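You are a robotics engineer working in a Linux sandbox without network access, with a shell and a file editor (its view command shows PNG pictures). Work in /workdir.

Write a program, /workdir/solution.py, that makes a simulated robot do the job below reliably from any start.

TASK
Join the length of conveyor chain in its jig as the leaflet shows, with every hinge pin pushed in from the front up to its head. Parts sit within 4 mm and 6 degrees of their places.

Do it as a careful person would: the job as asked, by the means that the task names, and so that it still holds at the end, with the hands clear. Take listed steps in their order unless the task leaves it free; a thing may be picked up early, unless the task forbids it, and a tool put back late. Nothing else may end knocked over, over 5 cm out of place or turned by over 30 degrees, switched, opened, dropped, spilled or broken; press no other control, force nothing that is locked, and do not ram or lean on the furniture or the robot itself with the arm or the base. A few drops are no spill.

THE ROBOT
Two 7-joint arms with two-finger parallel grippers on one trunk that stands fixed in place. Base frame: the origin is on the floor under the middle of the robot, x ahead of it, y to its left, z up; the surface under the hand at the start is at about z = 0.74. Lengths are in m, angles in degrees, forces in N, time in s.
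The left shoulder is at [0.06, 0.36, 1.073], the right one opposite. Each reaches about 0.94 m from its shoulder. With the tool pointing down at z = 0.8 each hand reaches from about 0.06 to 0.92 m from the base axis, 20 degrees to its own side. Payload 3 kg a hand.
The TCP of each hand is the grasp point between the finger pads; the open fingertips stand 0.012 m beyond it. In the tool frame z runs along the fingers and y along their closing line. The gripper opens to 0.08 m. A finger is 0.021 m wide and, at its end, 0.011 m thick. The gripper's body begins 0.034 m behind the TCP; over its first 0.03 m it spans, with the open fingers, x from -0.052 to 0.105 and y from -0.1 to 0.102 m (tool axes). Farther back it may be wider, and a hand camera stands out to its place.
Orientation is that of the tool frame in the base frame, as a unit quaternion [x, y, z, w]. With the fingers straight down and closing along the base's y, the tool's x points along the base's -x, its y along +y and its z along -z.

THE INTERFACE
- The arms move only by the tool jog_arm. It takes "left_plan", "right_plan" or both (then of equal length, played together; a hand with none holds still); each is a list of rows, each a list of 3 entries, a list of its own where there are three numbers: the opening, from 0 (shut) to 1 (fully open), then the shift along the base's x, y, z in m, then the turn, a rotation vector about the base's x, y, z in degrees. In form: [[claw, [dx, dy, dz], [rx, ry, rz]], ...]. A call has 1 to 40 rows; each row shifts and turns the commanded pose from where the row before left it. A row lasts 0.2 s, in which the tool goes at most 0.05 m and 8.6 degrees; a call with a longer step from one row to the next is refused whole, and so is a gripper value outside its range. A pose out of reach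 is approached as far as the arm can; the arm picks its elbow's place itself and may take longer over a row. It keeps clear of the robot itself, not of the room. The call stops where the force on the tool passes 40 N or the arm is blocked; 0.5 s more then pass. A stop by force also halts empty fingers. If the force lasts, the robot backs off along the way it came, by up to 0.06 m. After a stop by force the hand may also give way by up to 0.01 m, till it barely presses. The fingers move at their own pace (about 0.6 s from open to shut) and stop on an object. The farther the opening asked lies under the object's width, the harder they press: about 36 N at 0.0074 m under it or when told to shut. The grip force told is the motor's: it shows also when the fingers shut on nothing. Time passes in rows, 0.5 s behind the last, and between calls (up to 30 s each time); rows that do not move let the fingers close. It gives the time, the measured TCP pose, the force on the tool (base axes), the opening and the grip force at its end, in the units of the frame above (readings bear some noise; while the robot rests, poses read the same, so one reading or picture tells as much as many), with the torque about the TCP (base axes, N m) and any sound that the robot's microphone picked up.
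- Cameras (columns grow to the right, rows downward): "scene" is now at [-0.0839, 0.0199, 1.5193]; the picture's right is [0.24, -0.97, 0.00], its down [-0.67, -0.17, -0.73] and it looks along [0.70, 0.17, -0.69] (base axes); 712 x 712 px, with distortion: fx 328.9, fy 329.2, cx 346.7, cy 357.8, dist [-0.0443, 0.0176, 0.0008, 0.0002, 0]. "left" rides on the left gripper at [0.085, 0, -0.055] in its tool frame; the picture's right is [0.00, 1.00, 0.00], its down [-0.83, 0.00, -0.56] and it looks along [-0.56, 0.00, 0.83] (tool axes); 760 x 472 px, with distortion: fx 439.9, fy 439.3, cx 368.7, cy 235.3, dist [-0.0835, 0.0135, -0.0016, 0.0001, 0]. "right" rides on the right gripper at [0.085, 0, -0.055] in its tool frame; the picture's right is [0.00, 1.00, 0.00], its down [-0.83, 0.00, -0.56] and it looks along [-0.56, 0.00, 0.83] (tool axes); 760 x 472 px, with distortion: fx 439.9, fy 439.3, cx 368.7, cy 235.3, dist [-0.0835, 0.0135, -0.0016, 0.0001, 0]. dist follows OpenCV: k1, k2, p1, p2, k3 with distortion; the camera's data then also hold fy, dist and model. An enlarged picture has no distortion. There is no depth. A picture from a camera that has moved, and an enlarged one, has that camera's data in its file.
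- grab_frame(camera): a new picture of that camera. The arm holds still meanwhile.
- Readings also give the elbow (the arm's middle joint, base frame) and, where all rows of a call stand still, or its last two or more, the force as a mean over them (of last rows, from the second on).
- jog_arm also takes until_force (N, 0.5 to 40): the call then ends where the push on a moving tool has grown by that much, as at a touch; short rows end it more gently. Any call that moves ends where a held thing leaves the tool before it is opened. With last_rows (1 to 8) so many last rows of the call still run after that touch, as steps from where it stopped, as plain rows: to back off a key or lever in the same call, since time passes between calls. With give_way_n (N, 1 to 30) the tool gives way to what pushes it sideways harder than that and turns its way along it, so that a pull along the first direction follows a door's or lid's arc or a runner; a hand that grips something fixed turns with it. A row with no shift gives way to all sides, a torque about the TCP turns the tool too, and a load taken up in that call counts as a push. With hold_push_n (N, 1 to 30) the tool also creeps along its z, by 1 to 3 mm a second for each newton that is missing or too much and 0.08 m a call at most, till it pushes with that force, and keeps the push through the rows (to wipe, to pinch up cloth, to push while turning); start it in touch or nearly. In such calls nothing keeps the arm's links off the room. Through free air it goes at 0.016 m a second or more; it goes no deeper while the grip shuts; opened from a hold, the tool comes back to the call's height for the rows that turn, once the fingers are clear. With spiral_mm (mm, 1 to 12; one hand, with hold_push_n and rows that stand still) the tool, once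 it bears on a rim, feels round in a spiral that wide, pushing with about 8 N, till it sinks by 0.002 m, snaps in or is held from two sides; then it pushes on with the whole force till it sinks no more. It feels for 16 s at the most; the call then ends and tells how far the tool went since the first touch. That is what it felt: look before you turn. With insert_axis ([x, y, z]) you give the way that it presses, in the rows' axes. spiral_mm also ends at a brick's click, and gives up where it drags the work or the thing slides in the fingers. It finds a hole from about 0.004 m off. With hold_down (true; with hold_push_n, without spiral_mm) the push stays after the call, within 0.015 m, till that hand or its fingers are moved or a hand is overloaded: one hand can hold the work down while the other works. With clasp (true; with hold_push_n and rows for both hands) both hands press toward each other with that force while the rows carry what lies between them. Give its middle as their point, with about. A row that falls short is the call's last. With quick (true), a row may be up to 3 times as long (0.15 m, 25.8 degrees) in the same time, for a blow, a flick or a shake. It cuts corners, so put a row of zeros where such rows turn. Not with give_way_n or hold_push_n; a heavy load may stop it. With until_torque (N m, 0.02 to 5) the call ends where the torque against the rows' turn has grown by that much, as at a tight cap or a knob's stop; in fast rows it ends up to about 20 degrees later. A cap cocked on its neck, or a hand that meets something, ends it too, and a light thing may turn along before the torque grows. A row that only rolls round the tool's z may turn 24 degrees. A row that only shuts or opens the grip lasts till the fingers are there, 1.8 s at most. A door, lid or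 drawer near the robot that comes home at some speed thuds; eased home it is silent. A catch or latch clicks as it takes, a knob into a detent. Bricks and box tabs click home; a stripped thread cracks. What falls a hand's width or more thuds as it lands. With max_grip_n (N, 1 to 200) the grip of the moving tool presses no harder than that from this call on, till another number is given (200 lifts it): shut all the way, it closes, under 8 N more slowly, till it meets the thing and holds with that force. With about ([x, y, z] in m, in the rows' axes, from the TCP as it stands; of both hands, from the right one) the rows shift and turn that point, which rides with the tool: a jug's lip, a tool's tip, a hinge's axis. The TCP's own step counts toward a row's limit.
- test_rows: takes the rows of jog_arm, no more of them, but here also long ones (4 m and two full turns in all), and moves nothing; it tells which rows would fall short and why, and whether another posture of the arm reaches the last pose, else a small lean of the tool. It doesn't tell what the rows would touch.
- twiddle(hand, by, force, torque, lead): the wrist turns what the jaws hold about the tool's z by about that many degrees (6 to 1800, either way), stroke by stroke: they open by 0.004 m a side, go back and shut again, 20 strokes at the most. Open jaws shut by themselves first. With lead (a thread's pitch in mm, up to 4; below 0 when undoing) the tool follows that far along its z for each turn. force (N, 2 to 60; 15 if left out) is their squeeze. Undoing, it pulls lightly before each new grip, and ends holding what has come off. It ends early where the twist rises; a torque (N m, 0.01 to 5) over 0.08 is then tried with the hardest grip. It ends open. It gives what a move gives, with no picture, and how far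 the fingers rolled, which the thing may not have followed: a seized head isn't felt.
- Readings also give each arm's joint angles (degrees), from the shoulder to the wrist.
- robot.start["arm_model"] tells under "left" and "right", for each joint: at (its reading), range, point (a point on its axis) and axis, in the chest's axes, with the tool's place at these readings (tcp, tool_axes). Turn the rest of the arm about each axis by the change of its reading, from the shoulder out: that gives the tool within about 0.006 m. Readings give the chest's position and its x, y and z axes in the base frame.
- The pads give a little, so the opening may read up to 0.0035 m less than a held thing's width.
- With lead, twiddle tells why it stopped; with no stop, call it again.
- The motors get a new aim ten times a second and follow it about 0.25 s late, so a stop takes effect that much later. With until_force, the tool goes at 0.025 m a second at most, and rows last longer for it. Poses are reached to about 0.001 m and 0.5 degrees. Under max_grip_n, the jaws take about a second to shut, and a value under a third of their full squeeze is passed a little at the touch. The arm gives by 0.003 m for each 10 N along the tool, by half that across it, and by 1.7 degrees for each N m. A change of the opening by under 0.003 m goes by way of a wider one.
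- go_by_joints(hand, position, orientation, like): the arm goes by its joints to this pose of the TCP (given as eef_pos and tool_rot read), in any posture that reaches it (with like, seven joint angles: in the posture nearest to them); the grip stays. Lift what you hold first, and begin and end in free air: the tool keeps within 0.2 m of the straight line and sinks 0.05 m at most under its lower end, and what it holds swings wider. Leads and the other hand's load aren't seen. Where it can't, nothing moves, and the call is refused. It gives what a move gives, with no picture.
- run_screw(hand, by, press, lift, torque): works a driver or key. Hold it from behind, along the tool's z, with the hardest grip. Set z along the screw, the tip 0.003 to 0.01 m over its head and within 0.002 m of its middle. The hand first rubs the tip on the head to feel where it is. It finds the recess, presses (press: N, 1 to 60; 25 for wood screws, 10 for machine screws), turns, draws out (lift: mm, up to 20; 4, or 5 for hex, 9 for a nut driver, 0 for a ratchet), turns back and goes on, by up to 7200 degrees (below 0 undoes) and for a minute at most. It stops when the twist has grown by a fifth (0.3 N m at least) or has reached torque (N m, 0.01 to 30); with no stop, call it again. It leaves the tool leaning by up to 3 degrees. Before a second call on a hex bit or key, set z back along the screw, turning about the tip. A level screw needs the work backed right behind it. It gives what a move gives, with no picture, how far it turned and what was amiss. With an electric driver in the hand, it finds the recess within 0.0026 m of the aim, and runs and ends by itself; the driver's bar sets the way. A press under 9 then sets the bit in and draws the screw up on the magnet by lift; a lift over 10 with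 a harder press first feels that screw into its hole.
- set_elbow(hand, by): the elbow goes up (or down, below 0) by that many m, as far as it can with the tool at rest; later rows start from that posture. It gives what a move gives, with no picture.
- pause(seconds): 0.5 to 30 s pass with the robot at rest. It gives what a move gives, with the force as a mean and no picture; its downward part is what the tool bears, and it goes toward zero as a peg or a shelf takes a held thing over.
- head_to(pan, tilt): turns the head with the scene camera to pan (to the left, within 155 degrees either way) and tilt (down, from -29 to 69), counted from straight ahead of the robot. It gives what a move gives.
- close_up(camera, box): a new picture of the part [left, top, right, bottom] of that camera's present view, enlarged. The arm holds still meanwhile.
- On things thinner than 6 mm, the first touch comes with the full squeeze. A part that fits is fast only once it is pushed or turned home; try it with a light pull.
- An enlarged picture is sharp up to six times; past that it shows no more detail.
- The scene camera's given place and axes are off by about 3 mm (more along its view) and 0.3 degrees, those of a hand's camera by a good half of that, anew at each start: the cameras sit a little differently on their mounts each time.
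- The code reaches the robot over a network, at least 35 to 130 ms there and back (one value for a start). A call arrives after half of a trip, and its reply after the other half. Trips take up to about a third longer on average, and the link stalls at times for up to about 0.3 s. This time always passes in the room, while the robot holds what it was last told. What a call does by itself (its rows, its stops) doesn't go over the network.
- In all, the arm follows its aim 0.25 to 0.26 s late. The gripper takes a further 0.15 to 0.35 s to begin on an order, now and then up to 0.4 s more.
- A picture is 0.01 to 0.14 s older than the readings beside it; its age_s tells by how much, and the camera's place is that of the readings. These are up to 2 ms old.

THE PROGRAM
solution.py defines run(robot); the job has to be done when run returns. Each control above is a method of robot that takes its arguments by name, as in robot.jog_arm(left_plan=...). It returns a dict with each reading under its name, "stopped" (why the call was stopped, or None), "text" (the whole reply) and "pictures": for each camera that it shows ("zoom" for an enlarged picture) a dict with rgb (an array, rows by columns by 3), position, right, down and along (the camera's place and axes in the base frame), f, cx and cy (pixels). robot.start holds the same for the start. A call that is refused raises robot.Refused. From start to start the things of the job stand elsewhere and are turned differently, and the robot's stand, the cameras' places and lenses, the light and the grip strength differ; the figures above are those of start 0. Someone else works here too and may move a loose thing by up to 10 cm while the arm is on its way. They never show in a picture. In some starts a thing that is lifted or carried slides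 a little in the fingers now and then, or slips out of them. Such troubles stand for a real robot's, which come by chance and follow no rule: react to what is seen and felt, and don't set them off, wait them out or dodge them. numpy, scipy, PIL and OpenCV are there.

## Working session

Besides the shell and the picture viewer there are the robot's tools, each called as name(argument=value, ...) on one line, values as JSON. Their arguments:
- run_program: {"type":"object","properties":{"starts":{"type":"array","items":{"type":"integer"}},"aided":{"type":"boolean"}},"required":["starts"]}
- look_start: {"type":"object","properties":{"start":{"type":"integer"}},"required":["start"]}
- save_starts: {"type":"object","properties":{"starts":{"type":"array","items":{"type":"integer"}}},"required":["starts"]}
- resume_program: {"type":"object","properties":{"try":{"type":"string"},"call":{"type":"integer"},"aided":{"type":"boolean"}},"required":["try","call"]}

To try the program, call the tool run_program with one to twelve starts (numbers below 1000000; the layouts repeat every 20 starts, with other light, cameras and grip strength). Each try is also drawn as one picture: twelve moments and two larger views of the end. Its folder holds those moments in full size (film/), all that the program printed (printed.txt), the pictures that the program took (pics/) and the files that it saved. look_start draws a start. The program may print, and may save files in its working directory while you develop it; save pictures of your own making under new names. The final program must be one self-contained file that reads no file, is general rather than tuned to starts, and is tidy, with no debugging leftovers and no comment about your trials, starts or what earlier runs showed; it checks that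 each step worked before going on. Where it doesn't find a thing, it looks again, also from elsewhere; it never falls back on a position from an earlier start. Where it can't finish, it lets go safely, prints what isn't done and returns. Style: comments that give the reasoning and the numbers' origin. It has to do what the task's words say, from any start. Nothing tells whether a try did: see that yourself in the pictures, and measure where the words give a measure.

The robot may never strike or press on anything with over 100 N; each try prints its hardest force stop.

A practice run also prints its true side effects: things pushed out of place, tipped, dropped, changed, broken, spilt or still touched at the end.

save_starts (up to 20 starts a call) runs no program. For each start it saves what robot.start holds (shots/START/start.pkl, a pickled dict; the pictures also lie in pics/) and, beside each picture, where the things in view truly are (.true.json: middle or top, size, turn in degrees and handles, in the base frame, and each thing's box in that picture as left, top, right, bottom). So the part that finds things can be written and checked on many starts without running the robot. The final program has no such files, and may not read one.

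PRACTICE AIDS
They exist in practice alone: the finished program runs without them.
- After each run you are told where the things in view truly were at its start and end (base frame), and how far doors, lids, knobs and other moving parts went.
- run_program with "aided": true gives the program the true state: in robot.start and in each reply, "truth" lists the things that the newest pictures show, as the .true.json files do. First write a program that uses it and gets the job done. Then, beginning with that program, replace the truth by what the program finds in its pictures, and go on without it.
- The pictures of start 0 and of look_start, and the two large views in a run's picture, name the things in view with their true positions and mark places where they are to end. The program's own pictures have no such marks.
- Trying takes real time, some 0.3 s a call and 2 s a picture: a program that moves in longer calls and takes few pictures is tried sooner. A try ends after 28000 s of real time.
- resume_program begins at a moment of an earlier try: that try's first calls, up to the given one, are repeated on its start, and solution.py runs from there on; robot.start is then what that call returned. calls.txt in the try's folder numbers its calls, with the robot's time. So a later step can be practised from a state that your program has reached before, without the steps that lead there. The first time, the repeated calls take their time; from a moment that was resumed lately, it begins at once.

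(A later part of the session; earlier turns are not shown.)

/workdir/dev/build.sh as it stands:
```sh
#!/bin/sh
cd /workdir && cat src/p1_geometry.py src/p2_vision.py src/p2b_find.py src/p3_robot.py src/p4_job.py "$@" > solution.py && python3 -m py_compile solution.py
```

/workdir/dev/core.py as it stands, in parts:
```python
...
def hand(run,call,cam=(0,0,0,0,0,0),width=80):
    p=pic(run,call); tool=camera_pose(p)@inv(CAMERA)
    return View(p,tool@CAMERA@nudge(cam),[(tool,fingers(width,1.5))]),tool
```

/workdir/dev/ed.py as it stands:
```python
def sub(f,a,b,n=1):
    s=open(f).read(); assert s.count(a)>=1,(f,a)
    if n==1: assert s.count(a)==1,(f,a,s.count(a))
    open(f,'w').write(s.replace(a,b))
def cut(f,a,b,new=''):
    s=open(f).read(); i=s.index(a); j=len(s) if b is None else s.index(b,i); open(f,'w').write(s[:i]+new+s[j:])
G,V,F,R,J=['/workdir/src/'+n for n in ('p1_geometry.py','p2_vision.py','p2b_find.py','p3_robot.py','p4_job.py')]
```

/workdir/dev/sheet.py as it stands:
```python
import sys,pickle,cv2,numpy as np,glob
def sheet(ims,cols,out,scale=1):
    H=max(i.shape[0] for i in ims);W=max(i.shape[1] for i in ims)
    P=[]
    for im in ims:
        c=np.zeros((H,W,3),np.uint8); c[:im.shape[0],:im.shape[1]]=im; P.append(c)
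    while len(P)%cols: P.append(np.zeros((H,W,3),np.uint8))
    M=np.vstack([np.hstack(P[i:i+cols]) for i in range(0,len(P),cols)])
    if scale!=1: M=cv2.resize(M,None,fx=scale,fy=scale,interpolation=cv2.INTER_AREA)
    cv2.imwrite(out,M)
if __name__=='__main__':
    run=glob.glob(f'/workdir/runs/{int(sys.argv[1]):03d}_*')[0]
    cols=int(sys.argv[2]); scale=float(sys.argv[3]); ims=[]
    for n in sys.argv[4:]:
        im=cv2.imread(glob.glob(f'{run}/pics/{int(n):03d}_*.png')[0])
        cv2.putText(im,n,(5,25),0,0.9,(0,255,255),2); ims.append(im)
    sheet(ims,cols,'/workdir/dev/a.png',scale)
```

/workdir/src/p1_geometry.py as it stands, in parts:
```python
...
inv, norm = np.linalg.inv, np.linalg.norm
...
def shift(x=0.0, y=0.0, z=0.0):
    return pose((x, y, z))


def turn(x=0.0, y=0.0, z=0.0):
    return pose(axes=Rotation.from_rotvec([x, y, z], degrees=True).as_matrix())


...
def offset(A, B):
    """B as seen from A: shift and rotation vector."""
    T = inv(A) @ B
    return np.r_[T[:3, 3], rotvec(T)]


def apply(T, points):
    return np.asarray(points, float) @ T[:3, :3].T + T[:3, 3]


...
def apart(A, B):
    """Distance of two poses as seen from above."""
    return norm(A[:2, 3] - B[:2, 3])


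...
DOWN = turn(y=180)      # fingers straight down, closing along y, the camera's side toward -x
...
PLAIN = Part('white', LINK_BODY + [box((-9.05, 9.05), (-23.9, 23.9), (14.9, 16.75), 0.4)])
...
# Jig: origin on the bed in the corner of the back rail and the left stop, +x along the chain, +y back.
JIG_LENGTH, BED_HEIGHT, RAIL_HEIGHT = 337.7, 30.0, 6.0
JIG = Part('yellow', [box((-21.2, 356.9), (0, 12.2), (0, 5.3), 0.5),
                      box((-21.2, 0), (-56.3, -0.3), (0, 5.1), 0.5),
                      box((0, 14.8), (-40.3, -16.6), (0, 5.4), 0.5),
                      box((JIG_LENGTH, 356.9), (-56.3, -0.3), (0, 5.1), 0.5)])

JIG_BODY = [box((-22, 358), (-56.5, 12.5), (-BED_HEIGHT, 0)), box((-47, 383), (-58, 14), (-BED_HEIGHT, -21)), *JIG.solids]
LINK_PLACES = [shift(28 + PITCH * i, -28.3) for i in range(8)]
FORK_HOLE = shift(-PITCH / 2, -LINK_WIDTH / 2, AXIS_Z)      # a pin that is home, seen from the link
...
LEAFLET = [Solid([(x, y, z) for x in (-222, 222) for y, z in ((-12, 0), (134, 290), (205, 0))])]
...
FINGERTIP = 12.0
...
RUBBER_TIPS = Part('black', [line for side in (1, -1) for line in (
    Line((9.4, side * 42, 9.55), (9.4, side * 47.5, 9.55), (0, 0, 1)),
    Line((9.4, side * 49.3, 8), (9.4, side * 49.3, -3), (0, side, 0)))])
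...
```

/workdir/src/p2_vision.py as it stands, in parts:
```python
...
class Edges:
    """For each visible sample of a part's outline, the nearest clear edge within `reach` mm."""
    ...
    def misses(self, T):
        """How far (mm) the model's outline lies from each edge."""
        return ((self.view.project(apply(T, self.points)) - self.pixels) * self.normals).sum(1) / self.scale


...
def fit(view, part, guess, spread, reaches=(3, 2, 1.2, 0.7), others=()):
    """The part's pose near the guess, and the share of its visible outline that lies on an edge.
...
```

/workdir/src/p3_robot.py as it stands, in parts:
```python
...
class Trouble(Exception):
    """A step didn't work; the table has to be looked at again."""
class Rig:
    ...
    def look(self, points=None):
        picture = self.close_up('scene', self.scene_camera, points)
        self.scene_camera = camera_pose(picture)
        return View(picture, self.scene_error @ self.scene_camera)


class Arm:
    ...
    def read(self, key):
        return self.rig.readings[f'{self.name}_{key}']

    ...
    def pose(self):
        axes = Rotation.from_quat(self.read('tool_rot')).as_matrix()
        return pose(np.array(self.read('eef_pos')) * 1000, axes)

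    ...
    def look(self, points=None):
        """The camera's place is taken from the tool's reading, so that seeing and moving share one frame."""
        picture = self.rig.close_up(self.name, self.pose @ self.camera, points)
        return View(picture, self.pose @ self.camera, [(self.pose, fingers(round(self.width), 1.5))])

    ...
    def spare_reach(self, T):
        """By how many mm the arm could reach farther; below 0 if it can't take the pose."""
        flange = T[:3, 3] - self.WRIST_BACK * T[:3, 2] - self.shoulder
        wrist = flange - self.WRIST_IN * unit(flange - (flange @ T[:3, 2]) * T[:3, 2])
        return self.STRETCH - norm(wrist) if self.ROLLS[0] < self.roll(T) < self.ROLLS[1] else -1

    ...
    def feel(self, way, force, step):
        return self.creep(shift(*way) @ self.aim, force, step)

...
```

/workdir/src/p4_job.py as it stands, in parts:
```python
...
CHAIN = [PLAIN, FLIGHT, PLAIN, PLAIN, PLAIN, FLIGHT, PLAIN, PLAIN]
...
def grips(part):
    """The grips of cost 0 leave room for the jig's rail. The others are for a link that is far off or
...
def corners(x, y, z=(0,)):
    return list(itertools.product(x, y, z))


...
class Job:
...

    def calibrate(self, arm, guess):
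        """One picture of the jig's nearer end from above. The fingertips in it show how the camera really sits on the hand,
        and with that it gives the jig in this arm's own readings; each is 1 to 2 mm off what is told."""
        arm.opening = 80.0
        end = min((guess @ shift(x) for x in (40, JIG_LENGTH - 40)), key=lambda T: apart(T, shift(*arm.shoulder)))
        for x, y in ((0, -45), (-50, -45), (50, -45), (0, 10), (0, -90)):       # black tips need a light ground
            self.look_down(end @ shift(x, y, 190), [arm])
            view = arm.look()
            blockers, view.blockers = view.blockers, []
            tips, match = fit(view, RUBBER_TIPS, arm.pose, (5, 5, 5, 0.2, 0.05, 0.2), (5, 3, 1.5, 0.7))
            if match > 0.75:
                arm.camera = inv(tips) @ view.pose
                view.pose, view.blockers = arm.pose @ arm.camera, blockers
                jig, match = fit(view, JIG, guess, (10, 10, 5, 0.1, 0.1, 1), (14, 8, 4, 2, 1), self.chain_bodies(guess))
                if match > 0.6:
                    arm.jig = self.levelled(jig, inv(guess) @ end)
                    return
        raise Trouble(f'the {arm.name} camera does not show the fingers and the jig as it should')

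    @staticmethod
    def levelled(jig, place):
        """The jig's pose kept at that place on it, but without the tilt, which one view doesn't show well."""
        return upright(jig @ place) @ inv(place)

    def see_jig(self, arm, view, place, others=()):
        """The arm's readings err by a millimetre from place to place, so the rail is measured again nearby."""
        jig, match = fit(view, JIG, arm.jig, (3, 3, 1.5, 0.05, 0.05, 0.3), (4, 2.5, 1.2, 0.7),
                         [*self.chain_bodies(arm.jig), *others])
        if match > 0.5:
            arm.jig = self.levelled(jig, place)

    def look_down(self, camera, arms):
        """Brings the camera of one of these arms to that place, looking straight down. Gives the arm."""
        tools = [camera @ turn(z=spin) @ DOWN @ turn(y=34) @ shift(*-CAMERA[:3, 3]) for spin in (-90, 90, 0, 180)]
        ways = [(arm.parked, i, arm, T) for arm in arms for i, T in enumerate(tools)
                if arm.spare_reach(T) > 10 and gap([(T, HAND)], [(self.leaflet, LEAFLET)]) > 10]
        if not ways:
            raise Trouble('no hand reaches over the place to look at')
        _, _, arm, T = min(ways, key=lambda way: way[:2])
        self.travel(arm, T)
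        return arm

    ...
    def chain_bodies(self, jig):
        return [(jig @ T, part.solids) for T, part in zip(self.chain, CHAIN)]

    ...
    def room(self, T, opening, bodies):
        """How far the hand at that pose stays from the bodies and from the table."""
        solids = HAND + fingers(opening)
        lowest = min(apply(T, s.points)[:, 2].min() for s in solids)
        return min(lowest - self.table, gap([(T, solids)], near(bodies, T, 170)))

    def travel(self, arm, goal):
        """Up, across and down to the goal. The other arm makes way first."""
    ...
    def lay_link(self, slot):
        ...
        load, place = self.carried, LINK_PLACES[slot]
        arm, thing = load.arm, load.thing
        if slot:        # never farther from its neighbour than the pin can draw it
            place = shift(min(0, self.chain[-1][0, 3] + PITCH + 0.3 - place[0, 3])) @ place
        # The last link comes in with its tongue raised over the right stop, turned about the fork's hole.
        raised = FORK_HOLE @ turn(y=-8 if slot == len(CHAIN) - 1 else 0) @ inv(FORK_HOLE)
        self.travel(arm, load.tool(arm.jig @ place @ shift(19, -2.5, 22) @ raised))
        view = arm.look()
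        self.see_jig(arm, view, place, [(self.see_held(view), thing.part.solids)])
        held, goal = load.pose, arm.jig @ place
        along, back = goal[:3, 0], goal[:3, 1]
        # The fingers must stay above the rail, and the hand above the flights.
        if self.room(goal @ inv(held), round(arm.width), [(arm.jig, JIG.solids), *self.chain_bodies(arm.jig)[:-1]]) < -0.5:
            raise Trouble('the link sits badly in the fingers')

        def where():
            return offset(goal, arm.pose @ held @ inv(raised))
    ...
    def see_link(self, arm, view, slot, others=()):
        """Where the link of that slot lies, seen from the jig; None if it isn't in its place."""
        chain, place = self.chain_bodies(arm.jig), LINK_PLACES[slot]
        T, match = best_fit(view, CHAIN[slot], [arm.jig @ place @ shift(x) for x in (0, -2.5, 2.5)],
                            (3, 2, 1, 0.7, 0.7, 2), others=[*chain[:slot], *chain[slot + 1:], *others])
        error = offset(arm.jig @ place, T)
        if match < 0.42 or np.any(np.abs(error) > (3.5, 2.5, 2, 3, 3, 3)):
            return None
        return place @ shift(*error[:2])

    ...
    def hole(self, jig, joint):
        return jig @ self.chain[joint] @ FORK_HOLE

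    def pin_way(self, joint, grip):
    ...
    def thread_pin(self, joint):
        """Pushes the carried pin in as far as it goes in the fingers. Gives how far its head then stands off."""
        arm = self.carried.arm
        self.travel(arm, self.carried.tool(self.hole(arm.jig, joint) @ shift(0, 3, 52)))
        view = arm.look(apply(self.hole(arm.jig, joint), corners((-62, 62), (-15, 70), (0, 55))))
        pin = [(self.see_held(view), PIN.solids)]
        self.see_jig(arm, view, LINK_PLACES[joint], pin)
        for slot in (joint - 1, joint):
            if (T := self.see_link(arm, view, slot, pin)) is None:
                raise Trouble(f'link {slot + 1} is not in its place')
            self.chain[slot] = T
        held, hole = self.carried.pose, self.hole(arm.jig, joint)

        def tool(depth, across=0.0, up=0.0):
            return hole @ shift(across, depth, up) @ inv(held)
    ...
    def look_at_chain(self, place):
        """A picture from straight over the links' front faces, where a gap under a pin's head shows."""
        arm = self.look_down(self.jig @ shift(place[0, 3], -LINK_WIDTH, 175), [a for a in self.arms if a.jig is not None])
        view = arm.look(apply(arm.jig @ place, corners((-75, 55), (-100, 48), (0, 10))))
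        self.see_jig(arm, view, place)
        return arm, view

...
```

View /workdir/dev/a.png

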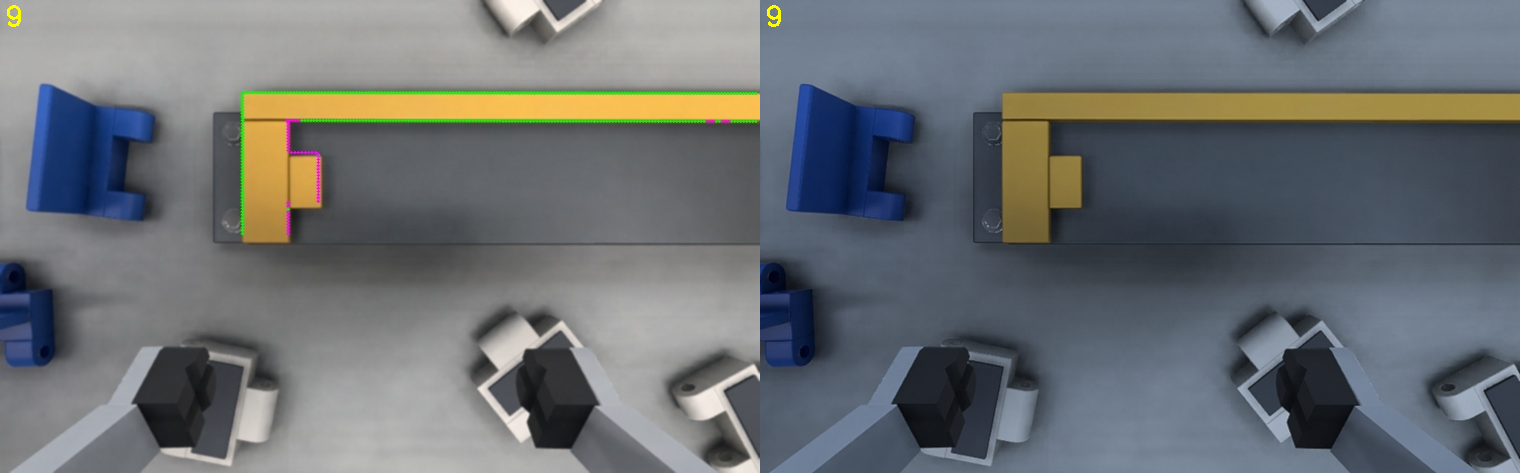

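```bash
cd /workdir && cat > dev/t1.py <<'E'
exec(open('/workdir/dev/core.py').read())
L=(0.52,-0.92,-1.15,0,-0.01,-0.04); Rr=(-0.93,-1.79,-0.28,0,0.02,0.06)
true=shift(663,169.5,770.5)@turn(z=-90)
for run,call,cam,w,n in ((14,9,L,80,0),(12,9,L,80,0),(14,22,L,55,0),(12,149,L,55,1),(12,183,Rr,80,2),(12,194,Rr,10,2),(12,209,Rr,0,2),(10,57,Rr,80,2)):
    v,tool=hand(run,call,cam,w); oth=[(true@LINK_PLACES[i],CHAIN[i].solids) for i in range(n)]
    if w==55: oth.append((tool@inv(grips(PLAIN)[0].tool),PLAIN.solids))
    T,m=fit(v,JIG,true,(5,5,.01,.01,.01,1),(6,4,2,1),oth)
    e=Edges(v,JIG,T,1,oth); r=e.misses(T); P=e.points
    out={}
    for k,s in dict(back=P[:,1]>11,front=(abs(P[:,1])<.6)&(P[:,0]>3)&(P[:,0]<335),left=P[:,0]<-20.5,stopin=(abs(P[:,0])<.6)&(P[:,1]<-2),tab=abs(P[:,0]-14.5)<.6,stopfront=P[:,1]<-55.5,tabf=abs(P[:,1]+40)<.6,tabb=abs(P[:,1]+16.8)<.6,rin=abs(P[:,0]-338)<.6,rout=P[:,0]>356).items():
        if s.sum()>4: out[k]=round(float(np.median(r[s])),2)
    print(run,call,T[:3,3],round(m,2),out)
E
python3 dev/t1.py; grep -B1 "w6[78]" runs/010_start1/log.txt | grep -- "-4.5\]" | cut -c1-90
```

```text
14 9 [662.61 169.14 770.5 ] 0.55 {'back': 0.3, 'front': 0.45, 'left': 0.02, 'stopin': 0.43, 'tab': -0.05, 'stopfront': -0.13, 'tabf': 0.0, 'tabb': 0.04}
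12 9 [662.73 171.93 770.5 ] 1.0 {'back': 0.06, 'front': 0.07, 'tab': 0.0}
14 22 [662.37 169.41 770.5 ] 0.98 {'back': -0.03, 'front': 0.05, 'left': -0.1, 'stopin': -0.16, 'tab': -0.18, 'stopfront': -0.09, 'tabf': -0.14, 'tabb': 0.01}
12 149 [662.39 169.38 770.5 ] 0.7 {'back': 0.02, 'front': 0.05, 'tab': -0.01, 'tabf': 0.01, 'tabb': -0.02}
12 183 [663.32 169.5  770.5 ] 1.0 {'back': 0.01, 'front': 0.01}
12 194 [663.53 169.69 770.5 ] 0.83 {'back': -0.08, 'front': -0.13, 'left': -0.04, 'stopin': 0.71, 'stopfront': -0.66, 'tabf': -0.49}
12 209 [663.49 169.28 770.5 ] 0.83 {'back': -0.02, 'front': 0.03, 'left': -0.04, 'stopin': 0.73, 'stopfront': -0.43, 'tabf': -0.23, 'tabb': 0.31}
10 57 [663.06 167.05 770.5 ] 0.87 {'back': 0.15, 'front': 0.21, 'stopfront': -0.54, 'rin': -0.06, 'rout': -0.03}
[31]    t66 l rows 10 d[ 0.   0.  -4.5] uf 2 -> [635.5 141.6 790.5] F[ 0.3  0.3 -0.3] w55.
[51]    t102 l rows 10 d[ 0.   0.  -4.5] uf 2 -> [635.6 101.1 790.9] F[-0.7  0.  -0.1] w55
[160]    t285 r rows 10 d[ 0.   0.  -4.5] uf 2 -> [635.4  61.5 790.1] F[-1.1  0.1 -0.3] w5
[176]    t311 r rows 10 d[ 0.   0.  -4.5] uf 2 -> [635.4  20.  791.9] F[ 0.2 -1.2 -0.5] w5
[381]    t739 l rows 10 d[ 0.   0.  -4.5] uf 2 -> [635.6 -19.8 792.2] F[-1.3 -0.1 -0.9] w5
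[398]    t770 l rows 10 d[ 0.   0.  -4.5] uf 2 -> [635.4 -57.6 792.7] F[-1.6  0.2 -1.4] w5
```

```bash
cd /workdir && python3 - <<'E'
exec(open('/workdir/dev/ed.py').read())
cut(J,"    def calibrate(self","    def look_down(",'''    def calibrate(self, arm, guess):
        """The camera's place on the hand and the arm's readings are each 1 to 2 mm off what is told. So the
        camera is set by the fingertips that it sees, and the jig is measured in this arm's own readings."""
        arm.opening = 80.0
        end = min((shift(x, -25) for x in (25, JIG_LENGTH - 25)), key=lambda T: apart(guess @ T, shift(*arm.shoulder)))
        for x, y in ((0, -20), (-50, -20), (50, -20), (0, 30), (0, -60)):       # black tips need a light ground
            self.look_down(guess @ end @ shift(x, y, 190), [arm])
            view = arm.look()
            view.blockers = []
            tips, match = fit(view, RUBBER_TIPS, arm.pose, (5, 5, 5, 0.2, 0.05, 0.2), (5, 3, 1.5, 0.7))
            if match > 0.75:
                arm.camera = inv(tips) @ view.pose
                break
        else:
            raise Trouble(f'the {arm.name} camera does not show the fingertips')
        view = arm.look(apply(guess @ end, corners((-70, 70), (-50, 55))))

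        def measured(guess):
            T, match = fit(view, JIG, guess, (10, 10, 0.01, 0.01, 0.01, 0.3), (14, 8, 4, 2, 1), self.chain_bodies(guess))
            if match < 0.35:
                raise Trouble(f'the {arm.name} camera does not show the jig')
            return T

        jig = measured(guess)
        arm.jig = measured(shift(z=self.feel_bed(arm, jig)) @ jig)

    def feel_bed(self, arm, jig):
        """How much higher the bed is than thought. The rail is too narrow to show that in one picture."""
        bodies = [*self.chain_bodies(jig), (self.leaflet, LEAFLET), *(t.body for t in self.loose)]
        spots = [jig @ shift(x, -30, FINGERTIP) @ turn(z=spin) @ DOWN for x in range(50, 320, 25) for spin in (-90, 0, 180)]
        for T in sorted(spots, key=lambda T: norm(offset(arm.aim, T))):
            if arm.spare_reach(T) > 10 and self.room(T, 0, bodies) > 12:
                arm.opening = 0.0
                self.travel(arm, shift(z=14) @ T)
                if not arm.feel((0, 0, -28), 3, 1.2):
                    raise Trouble('the bed is not where it seems to be')
                return arm.pose[2, 3] - T[2, 3]
        return 0.0

    def see_jig(self, arm, view, others=()):
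        """The arm's readings err by a millimetre from place to place, so the rail is measured again nearby."""
        jig, match = fit(view, JIG, arm.jig, (2, 3, 0.01, 0.01, 0.01, 0.3), (4, 2.5, 1.2, 0.7),
                         [*self.chain_bodies(arm.jig), *others])
        if match > 0.4:
            arm.jig = jig

''')
sub(J,"self.see_jig(arm, view, place, [","self.see_jig(arm, view, [")
sub(J,"self.see_jig(arm, view, LINK_PLACES[joint], pin)","self.see_jig(arm, view, pin)")
sub(J,"self.see_jig(arm, view, place)","self.see_jig(arm, view)")
sub(J,"return place @ shift(*error[:2])","return place @ shift(*error[:3])")
sub(J,"""        return jig @ self.chain[joint] @ FORK_HOLE
""","""        \"\"\"The pose of a pin that is home in that joint. Both links lie on the bed, so both tell its height.\"\"\"
        return jig @ shift(z=(self.chain[joint - 1][2, 3] - self.chain[joint][2, 3]) / 2) @ self.chain[joint] @ FORK_HOLE
""")
sub(G,"337.7, 30.0","339.7, 30.0"); sub(G,"356.9","358.9",0); sub(G,"(-22, 358)","(-22, 360)"); sub(G,"(-47, 383)","(-47, 385)")
E
dev/build.sh dev/dbg.py dev/hooks.py
```

```text
(no output)
```

run_program(starts=[1])

```text
start 1: the program ran to its end; ended at 1360 s after 732 calls; force stops 0; side effects: none; picture: runs/015_start1/film.png
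truly, at the start (base frame, m): plain link middle [0.522, 0.209, 0.748], turned -101.0 degrees; flight link middle [0.649, 0.275, 0.762], turned 83.0 degrees; plain link middle [0.768, 0.372, 0.748], turned -43.0 degrees; plain link middle [0.645, 0.471, 0.748], turned -160.0 degrees; plain link middle [0.54, 0.047, 0.748], turned 39.0 degrees; flight link middle [0.568, 0.331, 0.762], turned 2.0 degrees; plain link middle [0.515, -0.069, 0.748], turned -62.0 degrees; plain link middle [0.743, 0.043, 0.748], turned 126.0 degrees; hinge pin middle [0.752, -0.161, 0.763], turned -90.0 degrees; hinge pin middle [0.752, -0.191, 0.763], turned -90.0 degrees; hinge pin middle [0.752, -0.219, 0.763], turned -90.0 degrees; hinge pin middle [0.752, -0.251, 0.763], turned -90.0 degrees; hinge pin middle [0.752, -0.279, 0.763], turned -90.0 degrees; hinge pin middle [0.752, -0.311, 0.763], turned -90.0 degrees; hinge pin middle [0.752, -0.339, 0.763], turned -90.0 degrees
truly, at the end (base frame, m): plain link middle [0.635, 0.062, 0.778], turned -90.0 degrees; flight link middle [0.635, -0.058, 0.792], turned -90.0 degrees; plain link middle [0.635, -0.098, 0.778], turned -90.0 degrees; plain link middle [0.635, -0.018, 0.778], turned -90.0 degrees; plain link middle [0.635, 0.141, 0.778], turned -91.0 degrees; flight link middle [0.635, 0.102, 0.792], turned -90.0 degrees; plain link middle [0.635, 0.022, 0.778], turned -91.0 degrees; plain link middle [0.635, -0.139, 0.778], turned -90.0 degrees; hinge pin middle [0.63, 0.122, 0.777], turned -90.0 degrees; hinge pin middle [0.629, 0.082, 0.777], turned -90.0 degrees; hinge pin middle [0.63, 0.042, 0.777], turned -90.0 degrees; hinge pin middle [0.63, 0.002, 0.777], turned -90.0 degrees
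[318] link 8: the link does not go into its place
[382] link 7: the link does not go into its place
[431] link 7: the link does not go into its place
[480] link 7: the link does not go into its place
[529] link 7: the link does not go into its place
[578] link 7: the link does not go into its place
links 8 pins 7 t 1353
The chain is joined and every pin is home.
```

```bash
cd /workdir && cat > dev/lg.sh <<'E'
#!/bin/sh
# lg.sh RUN[:START] from to [width]
r=${1%%:*}; s=${1#*:}; [ "$s" = "$1" ] && s='*'
awk -F'[][]' -v a=$2 -v b=$3 '$2>=a && $2<=b' /workdir/runs/$(printf %03d $r)_start$s/log.txt | sed 's/ j\[[^]]*\]//; s/STOP stopped in row \([0-9]*\).*as much as.*/TOUCH \1/; s/ uf None//; s/   */ /g' | cut -c1-${4:-150}
E
chmod +x dev/lg.sh; dev/lg.sh 15 0 300 | grep -v " t[0-9]* [lr] \|noted\|see_held" | cut -c1-110 | head -150
```

```text
[0] RECOVER
[0] SURVEY
[9] calibrate fit black match 1.00 off [-1.41 -0.52 0.48 -0.05 -0. 0.04]
[12] calibrated left cam [ 0.51 -0.9 -1.19 0. -0.02 -0.07] jig [664.35 168.81 770.2 ] [ 2.08 3.57 6.66 0. -0. 
[16] ADD_LINK 0
[16] plan [539. 47. 750.] left cost 0 open 68 risk 0.0 reach 222 None
[19] plan [539. 46. 749.] left cost 0 open 68 risk 0.0 reach 222 None
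[24] LAY_LINK 0
[26] held [-0.12 0.01 -0.28 -0.26 0.2 -0.18]
[26] see_jig fit yellow match 0.94 off [-0.11 -0.79 0. -0. 0. 0.02]
[34] see_link best_fit white match 0.77 off [-0.07 -0.01 -0.02 0.03 -0.46 -0.24]
[34] ADD_LINK 1
[34] plan [570. 332. 762.] left cost 0 open 68 risk 0.0 reach 281 None
[36] plan [567. 331. 762.] left cost 0 open 68 risk 0.0 reach 283 None
[40] LAY_LINK 1
[42] held [-0.41 0.08 -4.32 -0.12 -2.04 0.05]
[42] see_jig fit yellow match 0.97 off [-0.06 0.06 0. 0. -0. 0.05]
[52] see_link best_fit blue match 0.77 off [ 0.52 0.29 -0.14 -0.02 -0.1 0.16]
[52] ADD_PIN 1 False
[52] plan [ 750. -160. 763.] right cost 0.0 open 17 risk 0.0 reach 112 None
[57] calibrate fit black match 1.00 off [-1.66 0.96 -0.81 0.05 -0. -0.05]
[60] calibrated right cam [-0.94 -1.83 -0.26 0. 0.02 0.07] jig [663.3 169.09 770.2 ] [-0.27 -1.05 -0. -0. -0. 
[62] plan [ 753. -160. 763.] right cost 0.0 open 17 risk 0.0 reach 110 None
[66] THREAD_PIN 1
[68] held [-0.4 0.37 -0.68 1.29 -0.23 0.86]
[68] see_jig fit yellow match 0.88 off [ 0.58 0.8 0. -0. -0. -0.1 ]
[68] see_link best_fit white match 0.72 off [ 0.47 0.12 -0.04 -0.02 0.04 -0.25]
[68] see_link best_fit blue match 0.66 off [ 0.63 -0.31 -0.59 0.04 -0.11 -0.11]
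[73] PRESS_PIN 1 7
[77] SEAT_PIN 1
[79] see_jig fit yellow match 0.83 off [-0.61 0.15 0. -0. -0. 0.11]
[79] see_link best_fit blue match 0.67 off [ 1.6 -0.18 0.48 0.21 0.57 -0.12]
[79] see_head fit red match 0.86 off [-0.01 0.3 -0. 0. 0. -0. ]
[79] head -0.1
[79] ADD_LINK 2
[79] plan [522. 208. 749.] right cost 0 open 68 risk 0.0 reach 66 None
[81] plan [522. 208. 748.] right cost 0 open 68 risk 0.0 reach 66 None
[86] LAY_LINK 2
[88] held [-0.24 0. 0.44 -0.21 -0.32 0.06]
[88] see_jig fit yellow match 1.00 off [-0. -0.82 -0. -0. -0. -0.02]
[97] see_link best_fit white match 0.81 off [ 0.72 0.07 -0.18 0.04 0.39 0.29]
[97] ADD_LINK 3
[97] plan [514. -68. 749.] right cost 0 open 68 risk 0.0 reach 255 None
[99] plan [515. -69. 749.] right cost 0 open 68 risk 0.0 reach 254 None
[104] LAY_LINK 3
[106] held [-0.39 0.01 -0.7 -0.16 0.04 -0.22]
[106] see_jig fit yellow match 0.98 off [ 0. 0.09 -0. -0. 0. -0.05]
[115] see_link best_fit white match 0.80 off [-0.04 0.13 0.01 0.01 0.44 0.16]
[115] ADD_PIN 2 False
[115] plan [ 753. -190. 763.] right cost 0.0 open 17 risk 0.5 reach 118 None
[117] plan [ 753. -190. 763.] right cost 0.0 open 17 risk 0.5 reach 118 None
[121] THREAD_PIN 2
[123] held [ 0.06 -0.11 0.02 0.81 -0.23 0.12]
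[123] see_jig fit yellow match 0.81 off [-0.22 0.55 0. -0. -0. 0.01]
[123] see_link best_fit blue match 0.74 off [-0.82 -0.47 -0.24 -0.06 0.26 0.31]
[123] see_link best_fit white match 0.75 off [-1.28 0.16 0.28 0.05 -0.02 0.13]
[128] PRESS_PIN 2 7
[132] SEAT_PIN 2
[134] see_jig fit yellow match 0.86 off [ 0.05 -0.25 0. -0. 0. 0.06]
[134] see_link best_fit white match 0.88 off [-1.3 -0.27 0.34 0.02 0.03 -0.49]
[134] see_head fit red match 0.86 off [ 0.03 0.43 -0. 0. -0. -0. ]
[134] head 0.03
[134] ADD_PIN 3 False
[134] plan [ 753. -219. 763.] right cost 0.0 open 17 risk 0.0 reach 124 None
[136] plan [ 753. -219. 763.] right cost 0.0 open 17 risk 0.0 reach 125 None
[142] THREAD_PIN 3
[144] held [-0.14 -0.12 -0.99 0.84 -0.12 0.21]
[144] see_jig fit yellow match 0.94 off [ 0. 0.22 0. 0. -0. -0.04]
[144] see_link best_fit white match 0.69 off [-0.85 0.01 0.33 -0.02 0.04 -0.43]
[144] see_link best_fit white match 0.84 off [-0.93 0.44 0.6 -0.08 -0.09 0.04]
[149] PRESS_PIN 3 7
[153] SEAT_PIN 3
[155] see_jig fit yellow match 0.91 off [ 0.61 -0.26 -0. 0. -0. 0.07]
[155] see_link best_fit white match 0.85 off [-1.67 -0.19 0.56 0.05 -0.13 -0.01]
[155] see_head fit red match 0.91 off [-0.09 0.35 -0. 0. -0. -0. ]
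[155] head -0.05
[155] ADD_LINK 4
[155] plan [644. 471. 748.] left cost 0 open 68 risk 0.0 reach 201 None
[160] plan [646. 471. 749.] left cost 0 open 68 risk 0.0 reach 198 None
[164] LAY_LINK 4
[166] held [-0.5 0.04 -0.83 -0.11 -0.07 -0.04]
[166] see_jig fit yellow match 0.97 off [ 0. 0.84 -0. -0. 0. -0.1 ]
[176] see_link best_fit white match 0.83 off [-0.14 -0.25 0.19 -0.05 -0.38 0.27]
[176] ADD_LINK 5
[176] plan [651. 277. 760.] left cost 0 open 68 risk 0.0 reach 198 None
[178] plan [649. 275. 762.] left cost 0 open 68 risk 0.0 reach 200 None
[183] LAY_LINK 5
[185] held [-0.78 -0.08 0.8 -0.41 0.37 -0.13]
[185] see_jig fit yellow match 0.98 off [ 0. -0.1 0. 0. -0. 0.1]
[193] see_link best_fit blue match 0.76 off [-0.11 -0.36 -0.02 0.03 0.04 0.15]
[193] ADD_PIN 4 False
[193] plan [ 753. -250. 763.] right cost 0.0 open 17 risk 0.5 reach 130 None
[198] plan [ 753. -250. 763.] right cost 0.0 open 17 risk 0.4 reach 130 None
[202] THREAD_PIN 4
[204] held [-0.16 0.18 -0.71 0.71 0.11 -0.03]
[204] see_jig fit yellow match 0.97 off [ 0. 0.25 0. 0. -0. -0.12]
[204] see_link best_fit white match 0.75 off [-1.41 0.16 0.18 0.04 0.05 -0.02]
[204] see_link best_fit white match 0.81 off [-0.11 0.13 0.34 0.1 0.06 -0.15]
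[209] PRESS_PIN 4 7
[213] SEAT_PIN 4
[215] see_jig fit yellow match 0.98 off [ 0. -0.3 -0. -0. 0. 0.1]
[215] see_link best_fit white match 0.82 off [-0.1 -0.53 0.53 0.06 -0.12 -0.16]
[215] see_head fit red match 0.88 off [-0.05 0.21 -0. -0. 0. 0. ]
[215] head -3.19
[215] PRESS_PIN 4 10
[222] see_jig fit yellow match 0.97 off [-0. 0.09 -0. -0. 0. 0.03]
[222] see_link best_fit white match 0.81 off [-0.1 -0.18 0.48 0.02 -0.13 -0.13]
[222] see_head fit red match 0.86 off [-0.04 0.83 -0. 0. 0. -0. ]
[222] head -0.07
[222] ADD_PIN 5 False
[222] plan [ 753. -279. 763.] right cost 0.0 open 17 risk 0.0 reach 134 None
[224] plan [ 753. -279. 763.] right cost 0.0 open 17 risk 0.0 reach 134 None
[228] THREAD_PIN 5
[230] held [ 0.13 -0.29 -0.07 1.35 -0.23 -0.65]
[230] see_jig fit yellow match 0.99 off [-0.28 -0.06 0. 0. -0. -0.08]
[230] see_link best_fit white match 0.73 off [ 0.41 0.12 0.15 -0.05 0.14 -0.1 ]
[230] see_link best_fit blue match 0.72 off [ 0.4 -0.22 -0.36 -0.02 -0.17 -0.01]
[238] PRESS_PIN 5 7
[242] SEAT_PIN 5
[244] see_jig fit yellow match 1.00 off [ 0. -0.04 -0. -0. -0. 0.02]
[244] see_link best_fit blue match 0.69 off [ 1.13 -0.13 0.49 0.24 0.49 0.05]
[244] see_head fit red match 0.91 off [-0.07 0.26 -0. 0. 0. -0. ]
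[244] head -0.14
[244] ADD_LINK 6
[244] plan [768. 372. 748.] left cost 0 open 68 risk 0.0 reach 87 [740. 344.]
[249] plan [767. 372. 749.] left cost 0 open 68 risk 0.0 reach 90 None
[254] LAY_LINK 6
[256] held [ 0.25 0.08 -4.56 0.15 2.64 0. ]
[256] see_jig fit yellow match 0.98 off [ 0.25 0.46 0. -0. -0. -0.12]
[267] see_link best_fit white match 0.78 off [-0.68 -0.2 0.12 0.02 -0.3 -0.14]
[267] ADD_LINK 7
[267] plan [742. 43. 749.] left cost 0 open 68 risk 0.0 reach 45 [739. -6.]
[269] plan [743. 44. 749.] left cost 0 open 68 risk 0.0 reach 46 [739. -6.]
[273] PUT_DOWN
[277] plan [739. -6. 749.] left cost 0 open 68 risk 0.0 reach 26 None
[279] plan [739. -8. 748.] left cost 0 open 68 risk 0.0 reach 24 None
[284] LAY_LINK 7
[286] held [0.37 0.11 0.08 0.14 0.02 0.11]
[286] see_jig fit yellow match 0.97 off [-1.19 0.2 -0. 0. 0. -0.04]
[296] LAY_LINK 7
[298] held [0.36 0.12 0.08 0.19 0.02 0.11]
[298] see_jig fit yellow match 0.90 off [ 0.57 -0.04 0. -0. -0. 0.03]
```

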